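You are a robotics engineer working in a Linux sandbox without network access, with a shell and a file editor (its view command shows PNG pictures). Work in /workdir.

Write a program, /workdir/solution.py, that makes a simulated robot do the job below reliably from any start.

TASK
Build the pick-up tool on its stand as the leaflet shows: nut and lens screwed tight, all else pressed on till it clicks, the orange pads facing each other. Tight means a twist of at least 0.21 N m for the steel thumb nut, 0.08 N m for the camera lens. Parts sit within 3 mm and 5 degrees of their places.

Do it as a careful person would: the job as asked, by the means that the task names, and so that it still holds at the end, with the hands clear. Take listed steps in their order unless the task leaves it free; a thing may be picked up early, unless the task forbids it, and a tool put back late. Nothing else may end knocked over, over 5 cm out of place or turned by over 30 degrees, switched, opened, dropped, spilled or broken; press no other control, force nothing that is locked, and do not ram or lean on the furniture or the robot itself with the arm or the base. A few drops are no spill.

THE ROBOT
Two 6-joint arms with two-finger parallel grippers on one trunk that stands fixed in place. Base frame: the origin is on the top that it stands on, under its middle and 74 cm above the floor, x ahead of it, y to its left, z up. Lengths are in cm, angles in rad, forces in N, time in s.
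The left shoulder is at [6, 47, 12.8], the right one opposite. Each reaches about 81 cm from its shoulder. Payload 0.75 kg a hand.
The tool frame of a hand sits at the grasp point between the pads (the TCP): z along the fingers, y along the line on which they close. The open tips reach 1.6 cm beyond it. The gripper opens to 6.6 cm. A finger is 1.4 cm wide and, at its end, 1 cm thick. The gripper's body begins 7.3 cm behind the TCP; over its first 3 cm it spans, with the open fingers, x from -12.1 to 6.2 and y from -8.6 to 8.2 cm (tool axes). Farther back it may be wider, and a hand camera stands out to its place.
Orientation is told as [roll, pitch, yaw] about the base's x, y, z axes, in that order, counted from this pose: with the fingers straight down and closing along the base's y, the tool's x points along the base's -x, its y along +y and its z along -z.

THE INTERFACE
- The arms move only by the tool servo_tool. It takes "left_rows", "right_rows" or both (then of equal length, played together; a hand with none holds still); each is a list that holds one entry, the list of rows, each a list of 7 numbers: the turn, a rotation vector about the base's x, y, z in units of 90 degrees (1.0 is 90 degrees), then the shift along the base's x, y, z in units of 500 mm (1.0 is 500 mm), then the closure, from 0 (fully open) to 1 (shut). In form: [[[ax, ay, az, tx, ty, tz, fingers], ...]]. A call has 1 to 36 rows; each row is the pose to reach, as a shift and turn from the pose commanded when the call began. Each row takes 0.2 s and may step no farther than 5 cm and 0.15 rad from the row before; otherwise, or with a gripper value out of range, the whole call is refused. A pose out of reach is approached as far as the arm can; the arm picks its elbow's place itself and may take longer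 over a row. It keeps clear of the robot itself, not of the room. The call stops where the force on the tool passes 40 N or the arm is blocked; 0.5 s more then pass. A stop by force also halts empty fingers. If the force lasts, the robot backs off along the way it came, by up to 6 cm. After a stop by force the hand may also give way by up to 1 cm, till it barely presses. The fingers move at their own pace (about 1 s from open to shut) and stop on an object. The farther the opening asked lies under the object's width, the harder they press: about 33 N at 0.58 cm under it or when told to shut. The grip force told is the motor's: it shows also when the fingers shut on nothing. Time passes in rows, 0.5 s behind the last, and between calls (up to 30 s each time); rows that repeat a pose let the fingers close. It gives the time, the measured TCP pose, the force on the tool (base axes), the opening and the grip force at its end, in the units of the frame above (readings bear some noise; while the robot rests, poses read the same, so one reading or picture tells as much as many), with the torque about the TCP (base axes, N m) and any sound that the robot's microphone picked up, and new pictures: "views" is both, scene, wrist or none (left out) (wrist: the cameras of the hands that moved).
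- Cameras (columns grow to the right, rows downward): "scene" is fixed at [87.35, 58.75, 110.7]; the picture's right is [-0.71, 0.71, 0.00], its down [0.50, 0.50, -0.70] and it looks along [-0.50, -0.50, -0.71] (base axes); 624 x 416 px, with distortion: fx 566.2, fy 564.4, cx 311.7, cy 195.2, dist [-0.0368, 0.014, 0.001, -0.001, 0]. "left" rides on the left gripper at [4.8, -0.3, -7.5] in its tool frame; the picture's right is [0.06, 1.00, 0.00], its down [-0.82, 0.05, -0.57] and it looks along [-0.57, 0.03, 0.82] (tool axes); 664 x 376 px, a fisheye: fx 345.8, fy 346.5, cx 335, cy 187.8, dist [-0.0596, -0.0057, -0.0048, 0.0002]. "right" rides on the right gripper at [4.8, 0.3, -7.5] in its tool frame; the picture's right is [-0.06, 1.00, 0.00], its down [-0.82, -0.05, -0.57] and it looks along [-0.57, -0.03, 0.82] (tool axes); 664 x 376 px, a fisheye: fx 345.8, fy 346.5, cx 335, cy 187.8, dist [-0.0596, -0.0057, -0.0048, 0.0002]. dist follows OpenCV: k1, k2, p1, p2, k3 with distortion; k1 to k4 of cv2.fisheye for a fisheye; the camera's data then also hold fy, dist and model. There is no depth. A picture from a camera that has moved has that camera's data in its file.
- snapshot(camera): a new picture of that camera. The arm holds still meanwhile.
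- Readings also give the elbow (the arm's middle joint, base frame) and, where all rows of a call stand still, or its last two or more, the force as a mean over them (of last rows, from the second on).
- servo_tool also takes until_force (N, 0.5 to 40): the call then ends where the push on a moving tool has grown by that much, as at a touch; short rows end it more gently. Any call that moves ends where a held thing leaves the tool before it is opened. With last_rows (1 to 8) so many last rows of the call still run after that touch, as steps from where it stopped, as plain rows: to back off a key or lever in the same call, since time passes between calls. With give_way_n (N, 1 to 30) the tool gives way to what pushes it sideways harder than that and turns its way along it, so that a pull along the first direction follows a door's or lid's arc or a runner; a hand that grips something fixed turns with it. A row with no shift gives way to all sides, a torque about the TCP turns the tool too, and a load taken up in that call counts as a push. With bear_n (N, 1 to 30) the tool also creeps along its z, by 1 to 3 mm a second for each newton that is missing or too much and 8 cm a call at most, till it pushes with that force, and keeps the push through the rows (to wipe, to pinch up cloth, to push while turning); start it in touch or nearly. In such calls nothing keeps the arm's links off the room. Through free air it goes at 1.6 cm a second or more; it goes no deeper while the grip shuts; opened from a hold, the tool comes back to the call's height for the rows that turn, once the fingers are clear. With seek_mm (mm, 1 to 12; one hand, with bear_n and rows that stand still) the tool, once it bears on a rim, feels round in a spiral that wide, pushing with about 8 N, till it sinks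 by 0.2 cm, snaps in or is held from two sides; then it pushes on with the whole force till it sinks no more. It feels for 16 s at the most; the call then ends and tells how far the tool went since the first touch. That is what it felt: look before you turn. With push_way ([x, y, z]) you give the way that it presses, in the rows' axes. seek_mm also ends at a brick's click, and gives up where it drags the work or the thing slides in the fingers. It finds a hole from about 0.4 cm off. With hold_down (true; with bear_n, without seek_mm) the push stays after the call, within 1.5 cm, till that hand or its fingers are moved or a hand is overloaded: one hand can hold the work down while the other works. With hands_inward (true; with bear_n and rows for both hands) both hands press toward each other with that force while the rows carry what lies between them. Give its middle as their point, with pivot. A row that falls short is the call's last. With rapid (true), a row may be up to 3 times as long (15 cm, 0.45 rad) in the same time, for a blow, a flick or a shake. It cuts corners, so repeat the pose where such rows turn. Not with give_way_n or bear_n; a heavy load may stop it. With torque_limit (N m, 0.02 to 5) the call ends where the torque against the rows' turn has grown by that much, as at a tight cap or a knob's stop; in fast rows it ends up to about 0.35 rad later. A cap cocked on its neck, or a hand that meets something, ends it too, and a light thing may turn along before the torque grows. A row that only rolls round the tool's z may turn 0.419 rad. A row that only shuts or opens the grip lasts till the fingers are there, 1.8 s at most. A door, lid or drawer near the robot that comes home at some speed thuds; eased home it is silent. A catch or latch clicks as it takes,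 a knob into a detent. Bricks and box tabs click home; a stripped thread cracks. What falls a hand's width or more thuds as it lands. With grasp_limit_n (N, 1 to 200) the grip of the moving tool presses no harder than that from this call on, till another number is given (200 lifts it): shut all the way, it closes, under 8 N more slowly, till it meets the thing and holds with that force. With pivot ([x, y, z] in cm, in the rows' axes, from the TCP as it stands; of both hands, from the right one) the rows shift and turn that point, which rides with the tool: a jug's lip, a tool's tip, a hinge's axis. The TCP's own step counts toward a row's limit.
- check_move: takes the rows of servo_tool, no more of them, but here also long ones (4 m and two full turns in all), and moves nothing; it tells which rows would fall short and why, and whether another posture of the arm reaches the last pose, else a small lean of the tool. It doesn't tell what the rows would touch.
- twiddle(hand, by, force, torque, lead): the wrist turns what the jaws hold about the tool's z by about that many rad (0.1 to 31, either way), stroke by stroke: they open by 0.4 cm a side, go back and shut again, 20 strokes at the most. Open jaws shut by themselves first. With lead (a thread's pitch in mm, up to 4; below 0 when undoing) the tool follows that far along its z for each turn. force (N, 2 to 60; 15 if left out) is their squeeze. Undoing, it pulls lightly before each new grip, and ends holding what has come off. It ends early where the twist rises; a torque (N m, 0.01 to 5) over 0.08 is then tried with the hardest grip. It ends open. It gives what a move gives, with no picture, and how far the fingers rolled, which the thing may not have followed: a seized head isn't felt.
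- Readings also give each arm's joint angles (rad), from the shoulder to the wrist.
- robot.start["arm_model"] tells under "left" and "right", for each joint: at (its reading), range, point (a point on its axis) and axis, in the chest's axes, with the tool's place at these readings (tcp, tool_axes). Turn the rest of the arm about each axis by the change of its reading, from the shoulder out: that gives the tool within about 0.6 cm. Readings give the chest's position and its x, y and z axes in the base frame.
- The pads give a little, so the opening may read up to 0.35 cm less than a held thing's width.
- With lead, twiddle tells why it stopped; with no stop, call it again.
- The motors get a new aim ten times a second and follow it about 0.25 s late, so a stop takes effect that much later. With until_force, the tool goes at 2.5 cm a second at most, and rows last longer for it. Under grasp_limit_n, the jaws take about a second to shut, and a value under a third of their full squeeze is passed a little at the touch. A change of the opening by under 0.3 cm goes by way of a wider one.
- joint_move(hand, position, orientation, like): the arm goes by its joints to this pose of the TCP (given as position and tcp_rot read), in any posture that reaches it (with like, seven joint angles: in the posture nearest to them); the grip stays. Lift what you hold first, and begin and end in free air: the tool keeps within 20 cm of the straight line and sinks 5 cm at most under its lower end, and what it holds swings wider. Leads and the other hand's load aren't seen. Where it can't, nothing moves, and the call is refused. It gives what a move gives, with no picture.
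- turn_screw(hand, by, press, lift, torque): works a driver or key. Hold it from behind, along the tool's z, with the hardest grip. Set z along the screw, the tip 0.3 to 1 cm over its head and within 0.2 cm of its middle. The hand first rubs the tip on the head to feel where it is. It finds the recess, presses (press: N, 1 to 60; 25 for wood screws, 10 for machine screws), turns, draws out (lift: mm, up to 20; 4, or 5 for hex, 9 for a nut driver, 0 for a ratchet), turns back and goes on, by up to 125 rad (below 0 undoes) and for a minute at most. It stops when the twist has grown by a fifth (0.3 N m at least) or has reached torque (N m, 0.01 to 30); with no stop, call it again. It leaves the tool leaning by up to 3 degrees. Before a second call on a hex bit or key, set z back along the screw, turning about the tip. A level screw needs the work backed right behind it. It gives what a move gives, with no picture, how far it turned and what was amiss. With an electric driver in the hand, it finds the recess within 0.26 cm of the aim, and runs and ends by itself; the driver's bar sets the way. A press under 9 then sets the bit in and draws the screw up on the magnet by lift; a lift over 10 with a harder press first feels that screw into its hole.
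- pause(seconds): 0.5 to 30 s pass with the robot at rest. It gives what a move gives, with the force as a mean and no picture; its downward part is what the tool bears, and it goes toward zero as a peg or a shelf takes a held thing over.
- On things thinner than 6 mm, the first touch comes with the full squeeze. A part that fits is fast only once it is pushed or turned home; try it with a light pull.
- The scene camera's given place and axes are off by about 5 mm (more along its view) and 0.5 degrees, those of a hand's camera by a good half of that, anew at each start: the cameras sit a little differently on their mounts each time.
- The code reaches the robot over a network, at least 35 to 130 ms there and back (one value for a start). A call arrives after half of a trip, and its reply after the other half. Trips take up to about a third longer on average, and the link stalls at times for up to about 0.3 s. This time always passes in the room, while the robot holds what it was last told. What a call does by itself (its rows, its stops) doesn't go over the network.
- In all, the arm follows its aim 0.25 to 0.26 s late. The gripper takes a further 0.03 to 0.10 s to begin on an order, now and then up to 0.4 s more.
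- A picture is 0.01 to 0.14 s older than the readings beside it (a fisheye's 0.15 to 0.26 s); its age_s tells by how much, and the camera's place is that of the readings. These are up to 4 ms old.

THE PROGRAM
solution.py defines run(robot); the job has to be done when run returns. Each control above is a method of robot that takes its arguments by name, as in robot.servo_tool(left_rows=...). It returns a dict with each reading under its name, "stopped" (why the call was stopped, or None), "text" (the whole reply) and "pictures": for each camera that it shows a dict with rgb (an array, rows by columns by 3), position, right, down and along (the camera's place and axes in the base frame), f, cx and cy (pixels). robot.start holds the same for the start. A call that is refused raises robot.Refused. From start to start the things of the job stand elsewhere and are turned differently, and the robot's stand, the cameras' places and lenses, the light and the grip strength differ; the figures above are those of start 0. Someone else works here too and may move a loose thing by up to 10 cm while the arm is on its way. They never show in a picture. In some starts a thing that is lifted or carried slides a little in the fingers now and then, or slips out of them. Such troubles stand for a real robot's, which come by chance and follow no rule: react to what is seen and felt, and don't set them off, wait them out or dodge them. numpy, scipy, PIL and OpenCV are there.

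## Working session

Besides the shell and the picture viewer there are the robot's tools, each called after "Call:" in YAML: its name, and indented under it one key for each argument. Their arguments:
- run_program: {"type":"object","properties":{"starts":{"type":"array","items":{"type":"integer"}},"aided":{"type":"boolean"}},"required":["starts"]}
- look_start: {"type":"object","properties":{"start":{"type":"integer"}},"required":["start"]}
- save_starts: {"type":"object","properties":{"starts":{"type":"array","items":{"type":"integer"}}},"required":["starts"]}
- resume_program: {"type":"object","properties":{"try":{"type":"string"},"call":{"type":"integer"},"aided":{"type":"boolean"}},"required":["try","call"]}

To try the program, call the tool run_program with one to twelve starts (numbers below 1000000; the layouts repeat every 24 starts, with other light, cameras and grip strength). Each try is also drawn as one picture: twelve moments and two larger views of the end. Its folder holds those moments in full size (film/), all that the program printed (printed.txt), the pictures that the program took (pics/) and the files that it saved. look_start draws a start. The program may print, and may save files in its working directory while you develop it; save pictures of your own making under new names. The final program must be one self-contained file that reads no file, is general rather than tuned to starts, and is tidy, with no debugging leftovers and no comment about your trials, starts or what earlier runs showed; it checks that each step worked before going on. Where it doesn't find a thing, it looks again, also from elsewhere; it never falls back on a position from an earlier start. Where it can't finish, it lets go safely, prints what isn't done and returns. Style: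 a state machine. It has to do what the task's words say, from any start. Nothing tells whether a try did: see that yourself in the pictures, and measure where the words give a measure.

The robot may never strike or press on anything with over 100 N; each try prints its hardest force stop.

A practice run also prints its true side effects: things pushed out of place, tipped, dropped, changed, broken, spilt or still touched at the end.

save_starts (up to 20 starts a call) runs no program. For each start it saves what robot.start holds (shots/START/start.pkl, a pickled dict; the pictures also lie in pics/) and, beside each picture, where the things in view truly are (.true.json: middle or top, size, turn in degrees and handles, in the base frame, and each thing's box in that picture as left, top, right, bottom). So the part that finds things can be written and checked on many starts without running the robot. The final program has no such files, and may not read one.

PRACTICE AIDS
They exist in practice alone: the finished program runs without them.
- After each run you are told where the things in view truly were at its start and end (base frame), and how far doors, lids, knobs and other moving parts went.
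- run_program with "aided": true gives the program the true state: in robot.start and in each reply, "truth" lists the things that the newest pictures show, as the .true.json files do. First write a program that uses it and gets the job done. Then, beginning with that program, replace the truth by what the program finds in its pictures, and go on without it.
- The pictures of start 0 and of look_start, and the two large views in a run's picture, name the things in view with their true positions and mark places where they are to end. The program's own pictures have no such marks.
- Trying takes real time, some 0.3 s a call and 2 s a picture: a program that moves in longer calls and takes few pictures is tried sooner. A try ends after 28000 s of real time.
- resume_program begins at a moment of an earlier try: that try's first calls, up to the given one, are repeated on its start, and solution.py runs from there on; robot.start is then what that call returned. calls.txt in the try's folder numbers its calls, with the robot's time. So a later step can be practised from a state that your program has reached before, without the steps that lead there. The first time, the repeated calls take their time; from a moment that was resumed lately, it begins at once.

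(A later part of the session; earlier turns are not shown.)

```bash
cd /workdir; cat src/c_view.py src/e_belief.py src/b_models.py
```

```text
# ----------------------------------------------------------------------------------------
# Pictures, and fitting a model's edges to them
# ----------------------------------------------------------------------------------------


class Lens:
    """The fisheye model of a hand's camera."""

    def __init__(self, picture):
        self.focal = np.array([picture["f"], picture["fy"]], float)
        self.centre = np.array([picture["cx"], picture["cy"]], float)
        self.dist = np.array(picture["dist"], float)
        self.height, self.width = picture["rgb"].shape[:2]
        self.angles = np.linspace(0, 1.25, 600)
        self.radii = self._radius(self.angles)
        self.grid = np.dstack(np.meshgrid(np.arange(self.width), np.arange(self.height))).astype(float)
        self.grid_rays = self.rays(self.grid)

    def _radius(self, angle):
        s = angle * angle
        k = self.dist
        return angle * (1 + s * (k[0] + s * (k[1] + s * (k[2] + s * k[3]))))

    def project(self, points):
        r = np.hypot(points[..., 0], points[..., 1]) + 1e-12
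        scale = self._radius(np.minimum(np.arctan2(r, points[..., 2]), 1.4)) / r
        return points[..., :2] * scale[..., None] * self.focal + self.centre

    def rays(self, pixels):
        d = (np.asarray(pixels, float) - self.centre) / self.focal
        r = np.hypot(d[..., 0], d[..., 1]) + 1e-12
        angle = np.interp(r, self.radii, self.angles)
        return np.concatenate([d * (np.sin(angle) / r)[..., None], np.cos(angle)[..., None]], -1)


def sample(image, pixels, how=cv2.INTER_LINEAR):
    """The image's values at an array of pixel positions; zero outside it."""
    rows = np.asarray(pixels, np.float32).reshape(-1, 2)
    padded = np.zeros((-(-max(len(rows), 1) // 256) * 256, 2), np.float32)
    padded[:len(rows)] = rows
    values = cv2.remap(image, padded.reshape(-1, 256, 2), None, how)
    return values.reshape(len(padded), -1)[:len(rows)].reshape(np.shape(pixels)[:-1] + image.shape[2:])


class View:
    """One picture of a hand's camera, with its colours scaled so that the bench has a set colour."""

    FINGER = [[(0.55, -0.03, 1.65), (-0.6, -0.03, 1.65), (0.55, 0.15, 1.65), (-0.9, -0.03, -6.5),
               (0.9, 3.3, -3.8), (0.9, 3.3, -7.0), (1.3, 0.0, -7.0)],
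              [(1.3, 0.7, -3.6), (2.0, 0.7, -3.9), (2.9, 0.7, -5.2), (1.3, 3.2, -3.6), (2.0, 2.6, -3.9),
               (2.9, 2.3, -5.2), (2.9, 0.1, -7.4), (2.9, 4.0, -7.4), (0.9, 0.0, -6.0)]]

    def __init__(self, picture, lens, mount, opening):
        self.lens = lens
        self.clear = self._clear_part(mount, opening)
        rgb = picture["rgb"].astype(np.float32)
        some = rgb[::4, ::4][self.clear[::4, ::4] > 0]
        bluish = some[(some[:, 2] > 1.12 * some[:, 0] + 4) & (some[:, 1] > some[:, 0]) & (some[:, 1] > 70)]
        bench = np.median(bluish if len(bluish) > 200 else some, axis=0)
        self.image = rgb * (TABLE_COLOUR / bench).astype(np.float32)
        smooth = cv2.GaussianBlur(self.image, (0, 0), 0.6)
        self.slope_x = cv2.Scharr(smooth, cv2.CV_32F, 1, 0, scale=1 / 32)
        self.slope_y = cv2.Scharr(smooth, cv2.CV_32F, 0, 1, scale=1 / 32)

    def _clear_part(self, mount, opening):
        """The part of the picture that neither the fingers nor the lens's rim hide."""
        lens = self.lens
        clear = (lens.grid_rays[..., 2] > np.cos(1.03)).astype(np.uint8)
        share = np.linspace(0, 1, 8)[:, None, None, None]
        for side in (-1, 1):
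            for corners in self.FINGER:
                corners = apply(inverse(mount), (np.array(corners) + (0, opening / 2, 0)) * (1, side, 1))
                pixels = lens.project(corners[:, None] * share + corners * (1 - share)).reshape(-1, 2)
                cv2.fillConvexPoly(clear, cv2.convexHull(pixels.round().astype(np.int32)), 0)
        return cv2.erode(clear, np.ones((7, 7), np.uint8), borderValue=0)


class Outline:
    """The edge points of a shape that a view can see, with the colour step expected across each."""

    def __init__(self, view, shape, seen_at, hiders=(), on_table=False, up=Z):
        lens = view.lens
        back = inverse(seen_at)
        eye = back[:3, 3]
        points, along = shape.edges(eye)
        local = apply(seen_at, points)
        pixels = lens.project(local)
        keep = sample(view.clear, pixels, cv2.INTER_NEAREST) > 0
        points, along, local, pixels = points[keep], along[keep], local[keep], pixels[keep]
        distance = np.linalg.norm(local, axis=1)
        keep = shape.cast(eye, unit(points - eye))[0] > distance - 0.08
        stretch = lens.project(local + 0.01 * along @ seen_at[:3, :3].T) - pixels
        normals = unit(stretch)[:, ::-1] * (1, -1)
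        sides, depths, colours = [], [], []
        for side in (-1, 1):
            reach, piece, face, light = shape.shade(eye, lens.rays(pixels + side * 1.2 * normals) @ seen_at[:3, :3], up)
            colours.append(np.where(np.isfinite(reach)[:, None], blend(FACE_COLOURS[shape.material[piece]], light), TABLE_COLOUR))
            sides.append(np.where(np.isfinite(reach), shape.material[piece] * 3 + face, -1))
            depths.append(np.minimum(reach, 1e3))
            for other, other_at in hiders:
                rays = lens.rays(pixels + side * 3 * normals) @ other_at[:3, :3]
                keep &= other.cast(inverse(other_at)[:3, 3], rays)[0] > distance
        keep &= (sides[0] != sides[1]) | (np.abs(depths[0] - depths[1]) > 1)
        known = (sides[0] // 3 != sides[1] // 3) & (on_table | (np.minimum(*sides) >= 0))
        contrast = (colours[1] - colours[0]) * known[:, None]
        self.contrast = (unit(contrast) * (np.linalg.norm(contrast, axis=1, keepdims=True) > 60))[keep]
        self.weight = np.minimum(np.linalg.norm(stretch, axis=1) * 100 * shape.step / 4, 1)[keep]
        self.points, self.pixels, self.normals = points[keep], pixels[keep], normals[keep]

    def strength(self, view, shifts):
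        """How strong a matching edge the picture has at each point, for each shift of the points."""
        at = self.pixels[:, None] + shifts
        slope = (sample(view.slope_x, at) * self.normals[:, :1, None]
                 + sample(view.slope_y, at) * self.normals[:, 1:, None])
        size = np.linalg.norm(slope, axis=2)
        agree = np.einsum("nsc,nc->ns", slope, self.contrast) / (size + 1e-6)
        agree = np.where(self.contrast.any(1)[:, None], np.clip(0.6 + agree, 0.1, 1), 1)
        return size * agree * (sample(view.clear, at, cv2.INTER_NEAREST) > 0)


def pixel_jacobian(lens, seen_at, points):
    """How the points' pixels move with a twist of the shape."""
    local = apply(seen_at, points)
    pixels = lens.project(local)
    by_shift = np.stack([(lens.project(local + 1e-4 * seen_at[:3, k]) - pixels) / 1e-4 for k in range(3)], 2)
    return np.concatenate([np.cross(points[:, None], by_shift), by_shift], 2)


class Fit:
    """A shape's pose in a camera's frame, refined on the picture's edges from a guess with a covariance."""

    NOISE = 1.2

    def __init__(self, view, shape, guess, doubt, search=0, hiders=(), on_table=False, start=None, up=Z):
        self.view, self.guess, self.prior = view, guess, np.linalg.inv(doubt)
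        self.seen_at = guess if start is None else start
        self.information, self.pull, self.support, self.count = np.zeros((6, 6)), np.zeros(6), 0.0, 0.0
        for stage, widths in enumerate([()] * bool(search) + [(4, 3, 2.5, 2), (2, 1.5, 1.2, 1), (1, 0.8, 0.7, 0.7)]):
            self.outline = Outline(view, shape, self.seen_at, hiders, on_table, up)
            if len(self.outline.points) < 8:
                self.support = 0.0
                return
            if widths:
                self._refine(widths)
            else:
                self._search(search)
        self.doubt = np.linalg.inv(self.prior + self.information)

    def _search(self, reach):
        """Slides the whole outline over the picture and takes the best place."""
        outline = self.outline
        steps = np.arange(-reach, reach + 0.1, 1.5)
        shifts = np.dstack(np.meshgrid(steps, steps)).reshape(-1, 2)
        few = np.linspace(0, len(outline.points) - 1, min(160, len(outline.points))).astype(int)
        for name in ("points", "pixels", "normals", "contrast", "weight"):
            setattr(outline, name, getattr(outline, name)[few])
        strength = outline.strength(self.view, shifts)
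        score = outline.weight @ (strength / (strength + 8))
        best = shifts[np.argmax(score * (1 - 0.15 * (shifts ** 2).sum(1) / reach ** 2))]
        jacobian = pixel_jacobian(self.view.lens, self.seen_at, outline.points).reshape(-1, 6) / np.sqrt(len(few))
        wanted = np.tile(best, len(few)) / np.sqrt(len(few))
        step = np.linalg.solve(jacobian.T @ jacobian + self.prior, jacobian.T @ wanted)
        self.seen_at = moved(self.seen_at, step)

    def _refine(self, widths):
        outline, lens = self.outline, self.view.lens
        offsets = np.arange(-2.5 * widths[0] - 1, 2.5 * widths[0] + 1.1, 0.5)
        profile = outline.strength(self.view, outline.normals[:, None] * offsets[:, None])
        before, here, after = profile[:, :-2], profile[:, 1:-1], profile[:, 2:]
        peak = (here > before) & (here >= after) & (here > 1.5)
        place = offsets[1:-1] + 0.25 * (before - after) / np.minimum(before - 2 * here + after, -1e-6) * peak
        worth = peak * here ** 2 / (here ** 2 + 6.0 ** 2)
        for width in widths:
            jacobian = np.einsum("nk,nkj->nj", outline.normals, pixel_jacobian(lens, self.seen_at, outline.points))
            now = ((lens.project(apply(self.seen_at, outline.points)) - outline.pixels) * outline.normals).sum(1)
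            miss = place - now[:, None]
            belief = worth * np.exp(-0.5 * (miss / width) ** 2)
            total = belief.sum(1) + 1e-9
            weight = outline.weight * total / (total + 0.25)
            residual = (belief * miss).sum(1) / total
            scaled = jacobian.T * weight / max(self.NOISE, width) ** 2
            self.information = scaled @ jacobian
            step = np.linalg.solve(self.information + self.prior,
                                   scaled @ residual + self.prior @ twist_between(self.seen_at, self.guess))
            self.pull = scaled @ residual - self.information @ step
            self.seen_at = moved(self.seen_at, step)
        self.count = outline.weight.sum()
        self.support = outline.weight @ belief.max(1) / self.count
# ----------------------------------------------------------------------------------------
# What is believed about the arms' errors and the things' poses: one Kalman filter
# ----------------------------------------------------------------------------------------


class Belief:
    def __init__(self):
        self.cov = np.zeros((0, 0))
        self.slots = {}

    def reset(self, owner, cov):
        """Forgets all about an owner's errors but this covariance."""
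        if owner not in self.slots:
            self.slots[owner] = np.arange(len(cov)) + len(self.cov)
            self.cov = np.pad(self.cov, (0, len(cov)))
        self.evolve(owner, np.zeros(len(cov)), cov)

    def evolve(self, owner, kept, noise):
        slot = self.slots[owner]
        self.cov[slot] *= kept[:, None]
        self.cov[:, slot] *= kept
        self.cov[np.ix_(slot, slot)] += noise

    def forget(self, owner):
        gone = self.slots.pop(owner)
        self.cov = np.delete(np.delete(self.cov, gone, 0), gone, 1)
        self.slots = {other: slot - len(gone) * (slot[0] > gone[0]) for other, slot in self.slots.items()}

    def doubt(self, jacobians):
        slot, jacobian = self._stack(jacobians)
        return jacobian @ self.cov[np.ix_(slot, slot)] @ jacobian.T

    def learn(self, jacobians, information, pull):
        """Takes in a measurement, given as its information matrix and its pull on the prediction."""
        slot, jacobian = self._stack(jacobians)
        cross = self.cov[:, slot] @ jacobian.T
        gain = cross @ np.linalg.inv(np.eye(len(pull)) + information @ jacobian @ cross[slot])
        self.cov -= gain @ information @ cross.T
        self.cov = (self.cov + self.cov.T) / 2
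        change = gain @ pull
        for owner, slot in self.slots.items():
            owner.correct(change[slot])

    def _stack(self, jacobians):
        return np.concatenate([self.slots[owner] for owner in jacobians]), np.hstack(list(jacobians.values()))


class Thing:
    """A part or a fixture. Its pose is in the base frame, or in the tool frame of the arm that holds it.

    Its base is the thing that it has been put on, if any; its support the share of its edges that were last seen.
    """

    def __init__(self, kind, at, base=None):
        self.kind, self.at, self.base, self.shape = kind, at, base, SHAPES[kind]
        self.holder, self.evidence, self.merit, self.support = None, 0.0, SURE, 0.0

    def correct(self, twist):
        self.at = moved(self.at, twist)

    def stack(self):
        """The things that this one stands on, from the lowest up, and itself."""
        return (self.base.stack() if self.base else []) + [self]

    def footprint(self):
        """An upright shape that encloses the thing, and its pose."""
        if self.at[2, 2] > 0.95:
            return self.shape, self.at
        axis = self.at[:2, 2] if self.at[2, 2] > -0.9 else self.at[:2, 0]
        level = flat(*self.at[:2, 3], 0, np.arctan2(axis[1], axis[0]))
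        corners = apply(inverse(level) @ self.at, self.shape.corners)
        low, high = corners.min(0), corners.max(0)
        return Shape(box("black", *(high - low)[:2], 0, high[2], *(high + low)[:2] / 2), 9), level


def gap(a, b):
    """The distance between the circles that enclose two things' feet."""
    return np.linalg.norm((a.at - b.at)[:2, 3]) - a.shape.radius - b.shape.radius
TABLE_COLOUR = np.array([110.0, 140.0, 170.0])
COLOURS = {  # side, top
    "alu": ((90, 91, 92), (172, 173, 176)),
    "grey": ((70, 72, 75), (119, 122, 123)),
    "steel": ((70, 84, 98), (178, 180, 180)),
    "matt steel": ((72, 77, 82), (178, 178, 174)),
    "stand": ((45, 53, 63), (75, 85, 100)),
    "black": ((28, 33, 38), (52, 55, 57)),
    "white": ((140, 148, 153), (215, 223, 234)),
    "red": ((115, 38, 41), (175, 68, 66)),
    "blue": ((33, 65, 135), (66, 108, 192)),
    "green": ((35, 90, 52), (70, 153, 92)),
    "orange": ((165, 85, 40), (190, 118, 66)),
    "brass": ((80, 78, 45), (168, 142, 68)),
    "yellow": ((138, 133, 36), (175, 170, 75)),
    "glass": ((62, 67, 110), (62, 67, 110)),
    "slate": ((58, 73, 93), (128, 136, 148)),
    "socket": ((33, 34, 35), (68, 70, 71)),
    "hole": ((50, 50, 53), (50, 50, 53)),
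}
MATERIALS = list(COLOURS)
FACE_COLOURS = np.array(list(COLOURS.values()), float)


def blend(colours, light):
    return colours[:, 0] + light[:, None] * (colours[:, 1] - colours[:, 0])


def both(make):
    return make(-1) + make(1)


def coupling(colour):
    return disc("steel", 1.39, 0, 1.44) + disc(colour, 1.39, 1.44, 2.5) + disc("hole", 0.56, 2.5, 2.51)


def nipple(colour, x):
    return disc(colour, 1.76, 0.8, 0.82, x, -3.8) + disc("brass", 0.6, 0.8, 1.7, x, -3.8)


STAND_TOP = 4.3
MODELS = {
    "stand": (box("stand", 16.3, 9.0, 0, 0.8) + disc("stand", 4.7, 0.8, 3.45) + disc("steel", 6.2, 3.45, STAND_TOP)
              + disc("steel", 0.6, STAND_TOP, 7.96) + disc("steel", 0.44, STAND_TOP, 5.55, 0, 2.6)
              + box("yellow", 7.0, 1.25, 0.8, 0.81, 0, -3.6)
              + both(lambda s: box("stand", 0.95, 7.95, 0.8, STAND_TOP, 7.2 * s)
                     + box("stand", 2.0, 1.8, 0, 0.35, 9.15 * s))),
    "plate": (box("alu", 19, 9.6, 0, 0.8) + disc("alu", 3.8, 0.8, 2.4) + disc("hole", 0.66, 2.4, 2.41)
              + disc("hole", 0.6, 0.8, 0.81, 0, 2.6) + nipple("red", -2.6) + nipple("blue", 0.8)
              + rim("alu", 4.7, 4.7, 0.3, 0.8, 1.4, -6.6) + rim("alu", 5.9, 3.3, 0.3, 0.8, 1.4, 6.2, -1.8)
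              + rim("alu", 5.7, 2.5, 0.3, 0.8, 1.4, 6.2, 3.3)),
    "nut": disc("matt steel", 1.6, 0, 0.7) + disc("matt steel", 2.75, 0.7, 1.9) + disc("hole", 0.64, 1.9, 1.91),
    "blue coupling": coupling("blue"),
    "red coupling": coupling("red"),
    "vacuum block": (box("brass", 5, 1.8, 0, 2.33)
                     + both(lambda s: disc("steel", 1.0, 2.33, 5.39, 1.6 * s) + disc("steel", 0.44, 5.39, 6.1, 1.6 * s))),
    "gripper body": (box("slate", 5.2, 2.6, 0, 4.0)
                     + both(lambda s: rim("socket", 1.64, 2.04, 0.28, 4.0, 4.8, 1.6 * s)
                            + box("black", 3.8, 0.02, 2.2, 2.8, 0, 1.3 * s))),
    "camera": (box("black", 4, 4, 0, 4.42) + disc("steel", 3.42, 4.42, 5.0, bore=2.58)
               + both(lambda s: box("yellow", 2.65, 0.02, 1.94, 3.17, 0, 2 * s)
                      + box("yellow", 0.02, 2.65, 1.94, 3.17, 2 * s))),
    "lens": (disc("black", 2.5, 0, 0.83) + disc("black", 3.87, 0.83, 2.09) + disc("black", 3.35, 2.09, 3.3)
             + disc("black", 3.35, 3.3, 3.6, bore=2.84) + disc("glass", 2.84, 3.3, 3.31)),
    "cup": disc("green", 1.34, 0, 1.14) + disc("green", 1.52, 1.14, 1.71) + disc("green", 1.82, 1.71, 1.9),
    "finger": box("steel", 0.98, 1.38, 0, 4.4) + box("orange", 0.31, 1.38, 2.87, 4.4, 0.645),
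    "ring light": (disc("black", 5.78, 0, 0.94, bore=3.5) + disc("black", 5.1, 0.94, 1.6, bore=3.5)
                   + disc("yellow", 4.65, 1.6, 1.61, bore=3.96)),
    "diffuser": disc("white", 5.77, 0, 0.75, bore=5.3) + disc("white", 5.77, 0.75, 1.1, bore=3.15),
    "rest": box("grey", 9, 4, 0, 0.45) + both(lambda s: rim("grey", 1.8, 2.25, 0.3, 0.45, 1.4, 2.15 * s)),
    "pole": disc("alu", 11.5, 0, 4.5) + disc("black", 9.5, 4.5, 12) + disc("slate", 6, 12, 90),
    "arm base": disc("black", 20, 0, 1.5) + disc("black", 14, 1.5, 17),
}
SHAPES = {kind: Shape(pieces) for kind, pieces in MODELS.items()}
```

```bash
cd /workdir; cat src/f_arm.py src/h_plan.py
```

```text
# ----------------------------------------------------------------------------------------
# An arm: readings, its camera, and motion in spite of soft joints
# ----------------------------------------------------------------------------------------

FULL_OPENING = 6.6
TIP = 1.5
MOST_ROWS = 36


class Trouble(Exception):
    """A step did not go as it should."""


class Arm:
    DEAD_BAND = np.array([5, 10, 4.5, 3, 2.5, 5]) * 1e-3
    STIFFNESS = np.array([85, 265, 227, 48, 42, 10.4])
    OFFSETS = np.array([1.5, 1.5, 1.5, 1.5, 1.5, 4.0]) * DEG
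    WOBBLE = np.array([0.06, 0.08, 0.08, 0.15, 0.15, 0.2]) * DEG

    def __init__(self, robot, side, belief):
        self.robot, self.side, self.belief = robot, side, belief
        self.sign = 1 if side == "left" else -1
        self.shoulder = np.array([6.0, 47.0 * self.sign, 12.8])
        self.lens = Lens(robot.start["pictures"][side])
        axes = np.array([[0.06 * self.sign, 0.998, 0], [-0.817, 0.049 * self.sign, -0.575],
                         [-0.574, 0.034 * self.sign, 0.818]]).T
        self.mount = pose((4.75, -0.29 * self.sign, -7.55), Rotation.from_matrix(axes).as_matrix())
        self.offsets, self.wobble, self.lead, self.sag = np.zeros((4, 6))
        self.closure, self.q, self.held, self.width = 0.0, None, None, 0.0
        self.snaps = self.pops = 0
        belief.reset(self, block_diag(np.diag(self.OFFSETS ** 2), np.diag(self.WOBBLE ** 2), spread(0.3, 0.25)))
        self.take(robot.start)
        self.aim = joints_for(self.shoulder, pose(robot.start[side + "_position"], DOWN))
        self.free = True

    def correct(self, change):
        self.offsets = self.offsets + change[:6]
        self.wobble = self.wobble + change[6:12]
        self.mount = moved(self.mount, change[12:])

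    def take(self, reply):
        """Notes the readings; the farther the joints have moved, the less is known of their wobble."""
        side = self.side
        rotation = Rotation.from_euler("xyz", reply[side + "_tcp_rot"]).as_matrix() @ DOWN
        q = joints_for(self.shoulder, pose(reply[side + "_position"], rotation))
        if self.q is not None:
            way = np.abs(q - self.q)
            kept = np.exp(-way / 0.15 - way.max() / 0.6)
            self.wobble = self.wobble * kept
            noise = np.r_[np.ones(6) * way.max() * (0.015 * DEG) ** 2, (1 - kept ** 2) * self.WOBBLE ** 2, np.zeros(6)]
            self.belief.evolve(self, np.r_[np.ones(6), kept, np.ones(6)], np.diag(noise))
        self.q, self.reply = q, reply
        self.opening = reply[side + "_gripper_width"]
        return reply

    @property
    def tool(self):
        return self.tool_at(self.q)

    def tool_at(self, q):
        return chain(self.shoulder, q + self.offsets + self.wobble)[0]

    def joints(self, tool):
        """The readings at which the tool truly has this pose."""
        return joints_for(self.shoulder, tool) - self.offsets - self.wobble

    def joint_twists(self, frame):
        """How the tool moves with each joint, as twists in the axes of a frame."""
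        _, points, axes = chain(self.shoulder, self.q + self.offsets + self.wobble)
        return adjoint(inverse(frame)) @ np.c_[axes, np.cross(points, axes)].T

    def sight(self, thing):
        """The thing's pose as the camera should see it, and how that depends on what the belief holds."""
        if thing.holder is self:
            seen_at, by_joints = inverse(self.mount) @ thing.at, np.zeros((6, 6))
        else:
            seen_at, by_joints = inverse(self.tool @ self.mount) @ thing.at, self.joint_twists(thing.at)
        return seen_at, {thing: np.eye(6), self: -np.hstack([by_joints, by_joints, adjoint(inverse(seen_at))])}

    def look(self):
        picture = self.robot.snapshot(camera=self.side)["pictures"][self.side]
        return View(picture, self.lens, self.mount, self.opening)

    def rows(self, path):
        start = chain(self.shoulder, self.aim)[0]
        rows, before = [], np.zeros(3)
        for q in path:
            tool = chain(self.shoulder, q)[0]
            vector = turn_vector(tool[:3, :3] @ start[:3, :3].T)
            before = min(vector, vector - 2 * np.pi * unit(vector), key=lambda v: np.linalg.norm(v - before))
            rows.append(np.r_[before / (np.pi / 2), (tool[:3, 3] - start[:3, 3]) / 50, self.closure].tolist())
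        return {self.side + "_rows": [rows]}

    def paced(self, start, stops, share=1.0):
        """The stops, with as many rows between them as keep each step within a share of what a row may take."""
        path = []
        for end in stops:
            tools = [chain(self.shoulder, q)[0] for q in np.linspace(start, end, 2 + int(np.abs(end - start).max() / 0.2))]
            steps = np.array([twist_between(a, b) for a, b in zip(tools, tools[1:])])
            turning = 0.4 if np.abs(end - start)[:5].max() < 1e-9 else 0.14
            longest = max(np.linalg.norm(steps[:, :3], axis=1).max() / turning, np.linalg.norm(steps[:, 3:], axis=1).max() / 4.6)
            path += list(np.linspace(start, end, 2 + int(len(steps) * longest / share))[1:])
            start = end
        return path

    def play(self, path, **options):
        """Moves the joints' aim along a path; true if it was run to its end."""
        path = self.paced(self.aim, path)
        for first in range(0, len(path), MOST_ROWS):
            part = path[first:first + MOST_ROWS]
            reply = self.take(self.robot.servo_tool(**self.rows(part), views="none", **options))
            stopped = bool(reply["stopped"]) or "out of reach" in reply["text"]
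            self.aim, self.free = self.q if stopped else part[-1], False
            heard = reply.get("heard") or ""
            self.snaps, self.pops = self.snaps + heard.count("snap"), self.pops + heard.count("pop")
            if self.held and (self.opening < 0.55 * self.width or "left the tool" in (reply["stopped"] or "")):
                raise Trouble(f"the {self.part_with().kind} slipped out of the {self.side} hand")
            if stopped:
                return False
        return True

    def part_with(self):
        """Notes that the hand no longer holds its part; gives the part."""
        part, self.held = self.held, None
        part.at, part.holder = self.tool @ part.at, None
        return part

    def aims(self, path):
        """The aims that take the joints along a path: ahead of them by their sag and their dead band."""
        if self.free:
            self.sag = self.aim - self.q - self.lead
        aims = []
        for before, q in zip([self.q] + path, path):
            self.lead = np.clip(self.lead + 3 * (q - before), -self.DEAD_BAND, self.DEAD_BAND)
            aims.append(q + self.lead + self.sag)
        return aims

    def follow(self, path, holds=1, **options):
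        """Moves the joints along a path in free air; true if they got to its end."""
        aims = self.aims(path)
        self.free = self.play(aims + aims[-1:] * holds, **options)
        return self.free

    def load(self, force):
        """How far the aim must be from the joints for the hand to push with a force."""
        return force @ self.joint_twists(pose(self.tool[:3, 3]))[3:] / 100 / self.STIFFNESS

    def nudge(self, shift, yaw=0.0):
        """The joints' change for a short shift of the fingertips by the shoulder's lift and the wrist alone.

        Unlike a straight move, it keeps its line even where a joint sticks or the hand is held up.
        """
        joints, change = [1, 3, 4, 5], np.zeros(6)
        twists = self.joint_twists(pose(apply(self.tool, Z * TIP)))
        change[joints] = np.linalg.solve(twists[2:, joints], np.r_[yaw, shift])
        return change

    def ramp(self, aim, rows, holds=1, **options):
        return self.play(list(np.linspace(self.aim, aim, rows + 1)[1:]) + [aim] * holds, **options)

    def roll(self, angle, rows=1, holds=0, **options):
        return self.ramp(self.aim + np.r_[np.zeros(5), angle], rows, holds, **options)

    def reset_aim(self):
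        """Makes the aim known again by naming a pose outright."""
        goal = chain(self.shoulder, self.q + self.sag)[0]
        angles = Rotation.from_matrix(goal[:3, :3] @ DOWN).as_euler("xyz")
        aim = self.q + self.sag
        self.take(self.robot.joint_move(hand=self.side, position=goal[:3, 3].tolist(), orientation=angles.tolist(),
                                        like=list(self.reply[self.side + "_joint angles"])))
        self.aim, self.free = aim, False

    def line(self, goal, step, start=None):
        """Joint readings along a straight line to a pose."""
        start = self.tool if start is None else start
        shift, turning = goal[:3, 3] - start[:3, 3], turn_vector(goal[:3, :3] @ start[:3, :3].T)
        n = int(max(np.linalg.norm(shift) / step, np.linalg.norm(turning) / 0.11)) + 1
        return [self.joints(pose(start[:3, 3] + shift * k / n, turn(turning * k / n) @ start[:3, :3]))
                for k in range(1, n + 1)]

    def glide(self, goal, step=3.0, **options):
        return self.follow(self.line(goal, step), **options)

    def can_follow(self, path, more=()):
        few = [path[k] for k in np.unique(np.linspace(0, len(path) - 1, 30).astype(int))] + list(more)
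        try:
            return "every row is in reach" in self.robot.check_move(**self.rows(np.array(few) + self.sag))["text"]
        except self.robot.Refused:
            return False

    def hold(self, rows, **options):
        free = self.free
        done = self.play([self.aim] * rows, **options)
        self.free = free and done
        return done

    def grip(self, opening, **options):
        self.set_jaws(opening)
        return self.hold(1, **options)

    def set_jaws(self, opening):
        """Sets the opening that the next rows ask for."""
        self.closure = float(np.clip(1 - opening / FULL_OPENING, 0, 1))

    # Moves near and in touch

    def reaching(self, point, tip=Z * TIP):
        """The hand's pose, shifted so that a point of it lies at a point of the room."""
        return pose(point - apply(self.tool, tip)) @ self.tool

    def miss(self, goal):
        """The shift that the fingertips, or the foot of what they hold, still lack to a pose."""
        foot = self.held.at[:3, 3] if self.held else Z * TIP
        return apply(goal, foot) - apply(self.tool, foot)

    def hover(self, goal, height):
        """Goes to where the shoulder's lift alone will bring the hand down to a pose, and comes there from above."""
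        high, low = (self.joints(goal) + self.nudge(Z * h) for h in (height + 1.5, height))
        rows = len(self.line(raised(goal, height + 1.5), 0.5))
        self.follow([*np.linspace(self.q, high, rows + 1)[1:], *np.linspace(high, low, 6)[1:]], holds=1)

    def steer(self, goal, drop, guided):
        """The joints' change that lets the hand down and halves its sideways miss; a guided hand is left some slack."""
        aside, yaw = self.miss(goal)[:2], yaw_of(goal @ inverse(self.tool))
        aside = unit(aside) * max(0, np.linalg.norm(aside) - 0.1 * guided)
        return self.nudge(np.r_[aside / 2, -drop], np.sign(yaw) * max(0, abs(yaw) - 0.015 * guided) / 2)

    def sink(self, goal, guide=0.0):
        """Lets the hand down in short steps; true if it got to a pose or something clicked.

        Below the height of the guide, what it holds is led by what it enters.
        """
        snaps, lowest, patience = self.snaps, -self.miss(goal)[2], 8
        while (height := -self.miss(goal)[2]) > 0.06 and self.snaps == snaps:
            if height < lowest - 0.1:
                lowest, patience = height, max(patience, 5)
            if not patience or not self.ramp(self.aim + self.steer(goal, 0.2 * (patience > 2), height < guide), 2, 0):
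                return False
            patience -= 1
        return True

    def rise(self, height):
        """Takes the fingertips straight off what they press on, without dragging it sideways."""
        self.ramp(self.aim + self.nudge(Z * height), int(height / 0.3), 0)

    def press(self, goal, most):
        """Pushes down ever harder, with at most this force, till something clicks or the hand is at a pose."""
        rest, snaps, height, force = self.aim, self.snaps, -self.miss(goal)[2], 3
        while force <= most and height > 0 and self.snaps == snaps:
            if not self.ramp(rest + self.load(-Z * force), 2):
                break
            before, height = height, -self.miss(goal)[2]
            rest = rest + self.steer(goal, before - height, True)
            force += 3 * (before - height < 0.1)
        self.ramp(rest, 2, 0)
# ----------------------------------------------------------------------------------------
# Room for the hand, reach, routes and the choice of grips
# ----------------------------------------------------------------------------------------

JOINT_LOW = np.array([-2.95, -1.75, 0.25, -2.9, 0.2, -2.9])
JOINT_HIGH = np.array([2.95, 1.18, 2.86, 2.9, 2.14, 2.9])
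ROUND = np.arange(24) * 15 * DEG
HALVES, QUARTERS = ROUND[::12], ROUND[::6]

# How a part is gripped (height of the fingertips on it, yaws of the hand); the turns that leave it looking the
# same; how far above its seat it first meets its counterpart, and below what height it is surely in; and the
# opening with which the fingertips can press on its top.
Handling = namedtuple("Handling", "tips yaws turns entry inside pressing")
HANDLING = {
    "plate": Handling(1.05, ROUND, [0.0], 3.7, 0.8, None),
    "nut": Handling(0.6, ROUND, ROUND, 1.25, 0.95, None),
    "blue coupling": Handling(0.9, ROUND, ROUND, 0.9, 0.75, 0.1),
    "red coupling": Handling(0.9, ROUND, ROUND, 0.9, 0.75, 0.1),
    "vacuum block": Handling(1.0, QUARTERS, HALVES, 0.6, 0.3, None),
    "gripper body": Handling(1.8, QUARTERS, HALVES, 0.6, 0.3, None),
    "camera": Handling(2.2, QUARTERS, QUARTERS, 0.6, 0.3, None),
    "lens": Handling(0.85, ROUND, ROUND, 0.55, 0.48, None),
    "cup": Handling(0.5, ROUND, ROUND, 0.7, 0.55, 0.1),
    "finger": Handling(2.2, QUARTERS, [0.0], 0.8, 0.6, 0.1),
    "ring light": Handling(0.25, ROUND, ROUND, 1.5, 1.1, 4.0),
    "diffuser": Handling(0.25, ROUND, ROUND, 0.7, 0.55, 4.0),
}
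HANDLES = {"plate": Shape(disc("alu", 3.8, 0, 2.4))}
LYING_GRIPS = {"finger": 3.55, "blue coupling": 1.8, "red coupling": 1.8, "cup": 1.4, "gripper body": 3.0, "camera": 3.2}

# How far above its seat a screwed part's thread starts, and its pitch; the squeeze and the twist for running
# it down; the squeeze and the twists to try for in tightening it.
Thread = namedtuple("Thread", "start pitch squeeze snug hard tight")
THREADS = {"nut": Thread(0.6, 0.1, 18, 0.08, 200, (0.26, 0.24, 0.22)), "lens": Thread(0.3, 0.1, 7, 0.05, 14, (0.11, 0.1, 0.09))}


def downward(x, y, z, yaw, lean=0.0):
    """A tool pose with the camera looking along the yaw; a positive lean swings the fingers back toward it."""
    return pose((x, y, z), turn(Z * yaw) @ turn(Y * lean) @ DOWN)


def raised(p, height):
    return flat(0, 0, height) @ p


def leans_back(tool):
    """Whether the hand leans as it does to reach in under its own shoulder."""
    return tool[2, 0] > 0.45


def above(tool, height):
    """The hand lifted; drawn back along its fingers too if it would else meet the shoulder or lose sight of what is below."""
    back = tool[:3, 2] * (1, 1, 0) / max(-tool[2, 2], 0.65)
    return pose(height * (Z - back * (tool[2, 0] < 0 or leans_back(tool)))) @ tool


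def top_of(shape, at):
    return at[2, 3] - shape.lowest(-at[:3, :3])


def span(shape, grip):
    """Where the two pads of a hand meet a shape, along the line on which they close."""
    pad = apply(grip, [(x, 0, z) for x in np.linspace(-0.6, 0.6, 5) for z in np.linspace(-0.6, TIP - 0.05, 12)])
    eyes = apply(grip, [(0, -200, 0), (0, 200, 0)])
    return [side * 200 * (1 - shape.cast(eye, pad - eye)[0].min()) for side, eye in zip((-1, 1), eyes)]


def grips(kind, at, lean):
    """The hand's poses, in a part's frame, that take it as it stands or lies; each with the width held."""
    how, shape, axis = HANDLING[kind], SHAPES[kind], at[:3, 2]
    floor = at[2, 3] + shape.lowest(at[:3, :3])
    if abs(axis[2]) > 0.8:
        height = how.tips + 0.7 if axis[2] > 0 else max(shape.middle[2], shape.high[2] - 1.5)
        ways = [(yaw + yaw_of(at), height) for yaw in how.yaws]
    else:
        heights = [LYING_GRIPS.get(kind, how.tips + 0.7), 0.9 * shape.middle[2]]
        ways = product(QUARTERS + np.arctan2(axis[1], axis[0]), heights)
    for yaw, height in ways:
        tool = downward(*apply(at, (0, 0, height)), yaw, lean) @ flat(0, 0, 0.7 - TIP)
        tool = raised(tool, max(0, floor + 0.15 - apply(tool, jaw_points(2))[:, 2].min()))
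        low, high = span(HANDLES.get(kind, shape), inverse(at) @ tool)
        if 0.5 < high - low < FULL_OPENING - 0.6:
            yield inverse(at) @ tool @ flat(0, (low + high) / 2), high - low


@cache
def jaw_points(opening):
    points = []
    for z in (TIP, 0.9, 0.0, -1.2, -2.4, -3.6, -4.8, -6.0):
        up = TIP - z
        thickness = np.clip(0.3 + 0.6 * up, 1.0, 3.4)
        xs = np.linspace(min(-0.7, -0.1 - 0.17 * up), 0.9 + (0.24 if z > -3.6 else 0.32) * up, 4)
        points += [(x, side * (opening / 2 + y), z) for x in xs for y in np.linspace(0, thickness, 4) for side in (-1, 1)]
    return np.array(points)


BODY_POINTS = np.array([(x, y, z) for z, pitch in ((-7.3, 1.6), (-11.0, 3.3))
                        for xs, ys in (((-12.1, 6.2), (-3.0, 3.0)), ((-3.0, 3.3), (-8.6, 8.6)))
                        for x in spaced(*xs, pitch) for y in spaced(*ys, pitch)]
                       + [(x, y, z) for z in (-14, -17, -20) for x in (-3.5, 0, 3.5) for y in (-3.5, 0, 3.5)])


def hand_points(opening):
    return np.vstack([jaw_points(round(opening, 1)), BODY_POINTS])


def forearm_points(arm, q):
    elbow, wrist = chain(arm.shoulder, q)[1][2:4]
    return np.linspace(wrist, elbow, 16)[:10] - Z * 3.5


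class Obstacles:
    """The things that a hand must keep off, and the surroundings that it should."""

    def __init__(self, things, surroundings):
        self.solids = [(*thing.footprint(), thing) for thing in things]
        self.surroundings = surroundings

    def room(self, points, stretch=1, guarded=0.0):
        """The least distance between the points and the things; the robot's own parts may count as farther off."""
        least = 9.0
        middle = (points.min(0) + points.max(0))[:2] / 2
        radius = np.linalg.norm(points[:, :2] - middle, axis=1).max()
        lowest = points[:, 2].min()
        for shape, at, thing in self.solids:
            if np.hypot(*(at[:2, 3] - middle)) < radius + shape.radius + 4 and lowest < at[2, 3] + shape.high[2] + 4:
                local = apply(inverse(at), points)
                distance = shape.distance(local, stretch)
                if thing.base:
                    distance = np.where(local[:, 2] < 0, np.maximum(distance, -local[:, 2]), distance)
                least = min(least, distance.min() + guarded * (thing.kind in ("pole", "arm base")))
        return least


def strain(arm, tool):
    """A cost for the joints' nearness to their ends; infinite beyond them."""
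    q = arm.joints(tool)
    margin = np.minimum(q - JOINT_LOW, JOINT_HIGH - q)
    if margin.min() < 0:
        return np.inf
    margin[2] = min(q[2] - JOINT_LOW[2], 5 * (JOINT_HIGH[2] - q[2]))
    return np.maximum(0, 1 - margin / (0.3, 0.1, 0.8, 0.3, 0.15, 0.8)) ** 2 @ (1, 1, 4, 1, 1, 1)


def hand_cost(arm, tool, opening, obstacles):
    """A cost for a pose of the hand among the obstacles; infinite where it cannot be."""
    cost = strain(arm, tool)
    body, jaws = apply(tool, BODY_POINTS), apply(tool, jaw_points(round(opening, 1)))
    if cost == np.inf or body[:, 2].min() < 0.3 or jaws[:, 2].min() < -0.1:
        return np.inf
    jaw_room = obstacles.room(jaws, 3, 1.5)
    if jaw_room < 0.05:
        return np.inf
    forearm = forearm_points(arm, arm.joints(tool))
    body_room = min(obstacles.room(body, 1, 1.5), obstacles.room(forearm, 1, 1.5) - 1.5)
    if body_room < 1:
        return np.inf
    body_room = min(body_room, body[:, 2].min() + 1.5, obstacles.surroundings.room(np.vstack([body, forearm])))
    return cost + 9 * max(0, 1 - jaw_room / 1.1) ** 2 + 8 * max(0, 1 - body_room / 4) ** 2


def within_reach(arm, tool):
    """The pose, drawn toward the shoulder if the arm would be stretched there."""
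    wrist = tool[:3, 3] - tool[:3, 2] * HAND - arm.shoulder
    allowed = np.sqrt(max(58.8 ** 2 - wrist[2] ** 2, 1.0))
    return flat(*wrist[:2] * min(0, allowed / np.hypot(*wrist[:2]) - 1)) @ tool


def routes(arm, goal, obstacles):
    """Paths of joint readings that take the hand and what it holds over the things to a pose, the best first."""
    points = np.vstack([jaw_points(round(arm.opening, 1))[::5], BODY_POINTS])
    if arm.held:
        points = np.vstack([points, apply(arm.held.at, arm.held.shape.hull)])

    def clearance(q):
        placed = apply(arm.tool_at(q), points)
        return min(obstacles.room(placed), obstacles.surroundings.room(placed), placed[:, 2].min())

    ends = [arm.tool, goal]
    at_ends = [clearance(arm.joints(end)) for end in ends]

    def want(q):
        """How much nearer to the things a pose is than it should be, so far from the route's ends."""
        away = [np.linalg.norm((arm.tool_at(q) - end)[:2, 3]) for end in ends]
        return min(2.5, *(np.array(at_ends) + 0.4 * np.array(away))) - clearance(q)

    narrow = []
    for detour in (None, (26, 20), (24, 36)):
        for height in (0, 10, 14, 18, 22, 27):
            stops = [raised(end, max(0, height - end[2, 3])) for end in ends]
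            if detour:
                middle = arm.tool_at((arm.q + arm.joints(goal)) / 2)
                stops.insert(1, pose((detour[0], detour[1] * arm.sign, max(height, 10)), middle[:3, :3]))
            stops = [within_reach(arm, stop) for stop in stops]
            across = arm.paced(arm.joints(stops[0]), [arm.joints(stop) for stop in stops[1:]], 0.8)
            path = arm.line(stops[0], 3.0) + across + arm.line(goal, 3.0, stops[-1])
            wanting = max(want(q) for q in path)
            if wanting < 0.2:
                yield path
            elif wanting < 2 and min(map(clearance, path)) > min(0.5, *at_ends) - 0.1:
                narrow.append((wanting + 0.2 * len(narrow), path))
    yield from (path for _, path in sorted(narrow, key=lambda entry: entry[0]))
```

```bash
cd /workdir; cat src/i_plan.py; cat dev/w4.py; cat dev/w3.py; cat dev/rp.py
```

```text
# ----------------------------------------------------------------------------------------
# Choosing the hand and the grip for a part
# ----------------------------------------------------------------------------------------


class Seat(namedtuple("Seat", "base place")):
    """A pose on a thing, or on the bench if there is no base."""

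    def at(self, height=0.0):
        return raised(self.base.at @ self.place if self.base else self.place, height)

    def turned(self, angle):
        return Seat(self.base, self.place @ flat(0, 0, 0, angle))


Plan = namedtuple("Plan", "cost arm part grip width seat")
LEANS = (0, -12, 12, -24, 24, -36)
DUCKING_LEANS = (-48, -52, -56, -60)
STEEP_LEANS = (28, 32, 36, *DUCKING_LEANS)
NARROW = ("vacuum block", "gripper body", "finger")


def priced(plans, price):
    """The plans that have a price, with it added to their cost; the cheapest first."""
    plans = (plan._replace(cost=plan.cost + price(plan)) for plan in plans)
    return sorted((plan for plan in plans if plan.cost < np.inf), key=lambda plan: plan.cost)


def key_of(arm, tool):
    return (arm, *np.round(tool[:3].ravel(), 2))


@cache
def over_bench(lean):
    """A leaning hand, as low as it may go."""
    tool = downward(0, 0, 0, 0, lean * DEG)
    return raised(tool, -min(apply(tool, jaw_points(2))[:, 2].min() - 0.1, apply(tool, BODY_POINTS)[:, 2].min() - 0.7))


def puttings(kind, grip):
    """The best way each to put a held part down so that it will stand, lie, or stay upside down: cost and pose."""
    shape, best = SHAPES[kind], {}
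    rests = [(tilt_of(poses[0]), 10 * DEG) for poses in resting_poses(kind)]
    rests[0] = (0.0, max(4 * DEG, shape.tipping - 17 * DEG))
    for lean in range(-88, 37, 4):
        at = over_bench(lean) @ inverse(grip)
        for tilt, margin in rests:
            if abs(tilt_of(at) - tilt) < margin:
                drop, turnings = at[2, 3] + shape.lowest(at[:3, :3]), round(tilt / (90 * DEG))
                cost = 20 * turnings + abs(tilt_of(at) - tilt) / (4 * DEG) + 4 * max(drop, 0)
                if drop < 1.2 * shape.radius - 0.3 and cost < best.get(turnings, [np.inf])[0]:
                    best[turnings] = cost, flat(*-apply(at, shape.middle)[:2], max(-drop, 0)) @ at
    return best.values()


class Planner:
    """Plans for one part, among the things as they stand now or among other obstacles."""

    def __init__(self, cell, part, obstacles=None):
        self.cell, self.part, self.how = cell, part, HANDLING[part.kind]
        self.obstacles = obstacles or cell.obstacles()
        self.picking_costs, self.onward_costs, self.verdicts = {}, {}, {}

    def mounting(self, seat, detour):
        """The best way to put the part on a seat, or to move it first if that saves more than the cost of a detour."""
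        leans = LEANS[:1] if self.part.kind in THREADS else LEANS
        placings = priced(self.holds(flat(0, 0), leans, seat), self.placing_cost)
        turned = [plan._replace(grip=flat(0, 0, 0, angle) @ plan.grip, seat=seat.turned(-angle))
                  for plan in placings for angle in self.how.turns if tilt_of(self.part.at) < 30 * DEG]
        direct = self.best_allowed(priced(turned, self.picking_cost))
        if not placings or direct and direct.cost < placings[0].cost + detour + 4:
            return direct
        move = self.best_allowed(priced(self.movings(placings), lambda plan: detour))
        return min(filter(None, (direct, move)), key=lambda plan: plan.cost, default=None)

    def moving(self):
        """The best way to put the part on a free spot."""
        return self.best_allowed(self.movings([]))

    def gripping(self):
        """The best way to grip the part where it is."""
        holds = self.holds(self.part.at, LEANS + STEEP_LEANS, Seat(None, self.part.at))
        return self.best_allowed(priced(holds, self.picking_cost))

    def ducking(self):
        """The best way to grip the part where it is, from under a wider one that overhangs it."""
        holds = self.holds(self.part.at, DUCKING_LEANS, Seat(None, self.part.at))
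        return self.best_allowed(priced([plan._replace(grip=plan.grip @ flat(0.9, 0)) for plan in holds], self.picking_cost))

    def holds(self, at, leans, seat=None):
        """The ways to hold the part if it stands so; leaning costs, and so does gripping a narrow part endwise."""
        kind = self.part.kind
        return [Plan(min((lean / 12) ** 2, abs(lean) / 6) + 3 * (kind in NARROW and at[2, 2] > 0.8 > abs(grip[1, 1])),
                     arm, self.part, grip, width, seat)
                for lean in leans for grip, width in grips(kind, at, lean * DEG) for arm in self.cell.arms]

    def picking_cost(self, plan):
        """The cost of taking the part so; dearer where a like try has failed."""
        tool = self.part.at @ plan.grip
        key = key_of(plan.arm, tool)
        if key not in self.picking_costs:
            failures = sum(arm is plan.arm and np.sum(was[:3, :3] * tool[:3, :3]) > 2.8 for arm, was in self.cell.failed)
            opening = min(plan.width + 1.2, FULL_OPENING)
            self.picking_costs[key] = hand_cost(plan.arm, tool, opening, self.obstacles) + 3 * failures
        return self.picking_costs[key]

    def placing_cost(self, plan):
        """The cost of holding the part on its seat; the camera should see the stand, and a thread needs room to turn."""
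        arm, kind, tool = plan.arm, self.part.kind, plan.seat.at() @ plan.grip
        cost = strain(arm, raised(tool, self.how.entry + 1))
        if cost == np.inf:
            return cost
        opening, obstacles = plan.width + 0.8, self.cell.obstacles(self.part, more=[Thing(kind, plan.seat.at())])
        cost += hand_cost(arm, tool, opening, obstacles)
        if plan.seat.base:
            points = [(x, y, STAND_TOP) for x in range(-9, 10, 3) for y in (-4, 0, 4)]
            pixels = arm.lens.project(apply(inverse(tool @ arm.mount) @ self.cell.all_of("stand")[0].at, points))
            cost += 1.5 * (1 - np.mean((pixels > (60, 0)).all(1) & (pixels < (600, 230)).all(1)))
        if plan.seat.base and kind in THREADS and cost < np.inf:
            cost += 3 * strain(arm, raised(tool, 2))
            cost += sum(hand_cost(arm, tool @ flat(0, 0, 0, roll), opening + 0.3, obstacles) for roll in (-0.9, 0.9)) / 4
        return cost

    def guard_cost(self, arm, tool):
        """A cost for a pose that the robot's guard against meeting itself barely allows; infinite if it does not."""
        key = key_of(arm, tool)
        if key not in self.verdicts and len(self.verdicts) < 90:
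            allowed = self.cell.allowed
            self.verdicts[key] = np.inf if not allowed(arm, tool) else 0 if allowed(arm, tool, 0.7) else 4
        return self.verdicts.get(key, np.inf)

    def best_allowed(self, plans):
        best = None
        for plan in plans:
            if best and plan.cost >= best.cost:
                break
            cost = plan.cost
            for at in (self.part.at, plan.seat.at()):
                cost += self.guard_cost(plan.arm, at @ plan.grip) if cost < np.inf else 0
            if cost < (best.cost if best else np.inf):
                best = plan._replace(cost=cost)
        return best

    def free_spots(self):
        """Spots all over the bench where the part can be put, each with a cost for its nearness to other things."""
        obstacles, spots = self.cell.obstacles(self.part), []
        grid = [np.array([[x, y, 0.2]]) for x in range(14, 37, 2) for y in range(-30, 31, 2)]
        rooms = [min(obstacles.room(spot, 0.1), obstacles.surroundings.room(spot) - 4) - self.part.shape.radius for spot in grid]
        costs = [max(0, 6 - room) + np.hypot(spot[0, 0] - 24, spot[0, 1] / 2) / 10 for room, spot in zip(rooms, grid)]
        for k in np.argsort(costs):
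            if rooms[k] > 1 and len(spots) < 14 and all(np.linalg.norm(grid[k][0, :2] - spot) > 5 for _, spot in spots):
                spots.append((costs[k], grid[k][0, :2]))
        return spots

    def onward_cost(self, spot, at, stands, placings):
        """How hard it would be to go on from where the part is put down: to mount it, or else to stand it up."""
        yaw = yaw_of(at) if stands else np.arctan2(at[1, 2], at[0, 2])
        key = (*spot, round(yaw / (15 * DEG)), stands)
        if key not in self.onward_costs:
            if stands:
                period = 2 * np.pi / len(self.how.turns)
                yaws = [yaw + period * round(wrap(yaw_of(plan.seat.at()) - yaw) / period) for plan in placings]
                costs = [plan.cost + strain(plan.arm, flat(*spot, 0, yaw) @ plan.grip) for plan, yaw in zip(placings, yaws)]
            else:
                costs = [hand_cost(arm, downward(*spot, 2, yaw, 28 * DEG), 3, self.obstacles) for arm in self.cell.arms]
            self.onward_costs[key] = min(min(costs, default=0), 40)
        return self.onward_costs[key]

    def movings(self, placings):
        """The ways to put the part on a free spot, more upright than it is if that can be, and handy for what follows."""
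        placings = [plan for arm in self.cell.arms for plan in [plan for plan in placings if plan.arm is arm][:6]]
        picks = priced(self.holds(self.part.at, LEANS + STEEP_LEANS), self.picking_cost)
        ways = sorted(((plan.cost + cost, at, plan) for plan in picks for cost, at in puttings(self.part.kind, plan.grip)),
                      key=lambda way: way[0])
        spots, plans, taken = self.free_spots(), [], []
        for cost, at, plan in ways:
            if taken.count(plan.arm) < 6 and len(self.verdicts) < 70 and self.guard_cost(plan.arm, self.part.at @ plan.grip) < np.inf:
                taken.append(plan.arm)
                for crowding, spot in spots:
                    for place in (flat(*spot, 0, yaw) @ at for yaw in ROUND[::2]):
                        if strain(plan.arm, place @ plan.grip) < 5:
                            onward = self.onward_cost(spot, place, cost - plan.cost < 20, placings)
                            plans.append(plan._replace(cost=cost + crowding + onward, seat=Seat(None, place)))
        likely = sorted(plans, key=lambda plan: plan.cost + 2 * strain(plan.arm, plan.seat.place @ plan.grip))
        return priced(likely[:250], self.placing_cost)
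# dataset of in-hand pictures
exec(open('/workdir/dev/rp.py').read())
D=[]
for run in sorted(d.split('/')[-1] for d in glob.glob('runs/04[57]_start*')):
    C=calls(run); S=states(run); last=C[0][3]; clos={'left':0,'right':0}; jobs={}
    for n,name,kw,r in C[1:]:
        if 'left_position' in r: last=r
        if name=='servo_tool':
            for h in clos:
                if h+'_rows' in kw: clos[h]=kw[h+'_rows'][0][-1][6]
        if name=='snapshot' and r.get('truth') and clos[h:=kw['camera']]>.99 and last[h+'_gripper_width']>.5:
            k=min(S,key=lambda s:abs(s-n-12))
            if k not in jobs: jobs={k:job_of(run,k)}
            W=jobs[k].cell; a=W.arms[h=='right']; a.wobble=np.zeros(6); a.take(last); a.wobble=np.zeros(6)
            T=truth_list(r['truth'])
            if not T: continue
            t=min(T,key=lambda t:np.linalg.norm(a.tool[:3,3]-t['centre']))
            if np.linalg.norm(a.tool[:3,3]-t['centre'])>4: continue
            kind=KIND[t['name']]; at=true_pose(t)
            ref=[(w,u) for u in T for w in W.things if u is not t and w.kind==KIND[u['name']] and w.base and w.holder is None and np.hypot(*(w.at[:2,3]-u['centre'][:2]))<1.2]
            if ref: at=flat(*np.median([w.at[:3,3]-true_pose(u)[:3,3] for w,u in ref],0))@at
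            p=r['pictures'][h]
            D.append(dict(run=run,n=n,h=h,kind=kind,pic={**dict(p),'rgb':p.dir+'/'+dict.__getitem__(p,'rgb')},mount=a.mount,opening=a.opening,tool=a.tool,at=inverse(a.tool)@at,tilt=t['tilt']))
    print(run,len(D),flush=True)
pickle.dump(D,open('v/held.pkl','wb'))
exec(open('/workdir/dev/rp.py').read())
run=sys.argv[1]; ns=[int(a) for a in sys.argv[2:]]; ims=[];names=[]
_obs=World.observe
def obs(s,a,loose=()):
    pre={t:a.sight(t)[0] for t in s.things}; off=a.offsets+a.wobble
    sh=_obs(s,a,loose); v=sh.view
    print(v.n,' '.join(f'{t.kind[:4]}:{t.support*100:.0f}' for t in s.things if t.support),'doff',((a.offsets+a.wobble-off)/DEG).round(2))
    if v.n in ns:
        items=[(t.shape,a.sight(t)[0],(0,255,0) if t.holder else (0,0,255)) for t in sorted(s.things,key=lambda t:t.holder is None) if t.support]
        im=draw(v,items,zoom=3); H,W=im.shape[:2]; ims.append(im[H//2-330:H//2+470,W//2-330:W//2+330]); names.append(v.n)
    return sh
World.observe=obs
j,R=play(run,max(ns),frm=min(ns)); print(j.why)
mont(ims,3,'/workdir/v/m.png',.8,names)
# replay: runs the real Job code from a saved state on the recorded replies
if 'Job' not in globals(): exec(open('/workdir/dev/load.py').read())
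cv2.setNumThreads(1)
class Done(BaseException): pass
class Rep:
    class Refused(Exception): pass
    def __init__(s,C,n,end): s.C={c[0]:c for c in C}; s.n=n; s.end=end; s.truth=None; s.start=C[0][3]
    def __getattr__(s,name):
        def call(**kw):
            n=s.n+1
            if name=='check_move':
                if n in s.C and s.C[n][1]==name: s.n=n; return s.C[n][3]
                return {'text':'every row is in reach'}
            while n<=s.end and (n not in s.C or s.C[n][1]=='check_move'): n+=1
            if n>s.end or s.C[n][1]!=name: raise Done(f'{n} {name} vs {s.C.get(n,(0,0))[1]}')
            s.n=n; r=s.C[n][3]
            if name=='snapshot': s.rgb=r['pictures'][kw['camera']]['rgb']; s.truth=r.get('truth')
            return r
        return call
_look=Arm.look
def look(a):
    v=_look(a); v.rgb=a.robot.rgb; v.n=a.robot.n; return v
Arm.look=look
def states(run): return sorted(int(f.split('state')[-1][:-4]) for f in glob.glob(f'/workdir/runs/{run}/state*.pkl'))
def play(run,end,C=None,frm=None):
    n=max(k for k in states(run) if k<(frm or end)); j=job_of(run,n); R=Rep(C or calls(run),n,end)
    while R.C.get(R.n+1,(0,0))[1] in('snapshot','check_move'): R.n+=1
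    for o in j.cell.arms+[j.cell]: o.robot=R
    j.cell.allowed=lambda *a:True
    try: j.run(State.CHOOSE)
    except Done as e: j.why=str(e)
    return j,R
```

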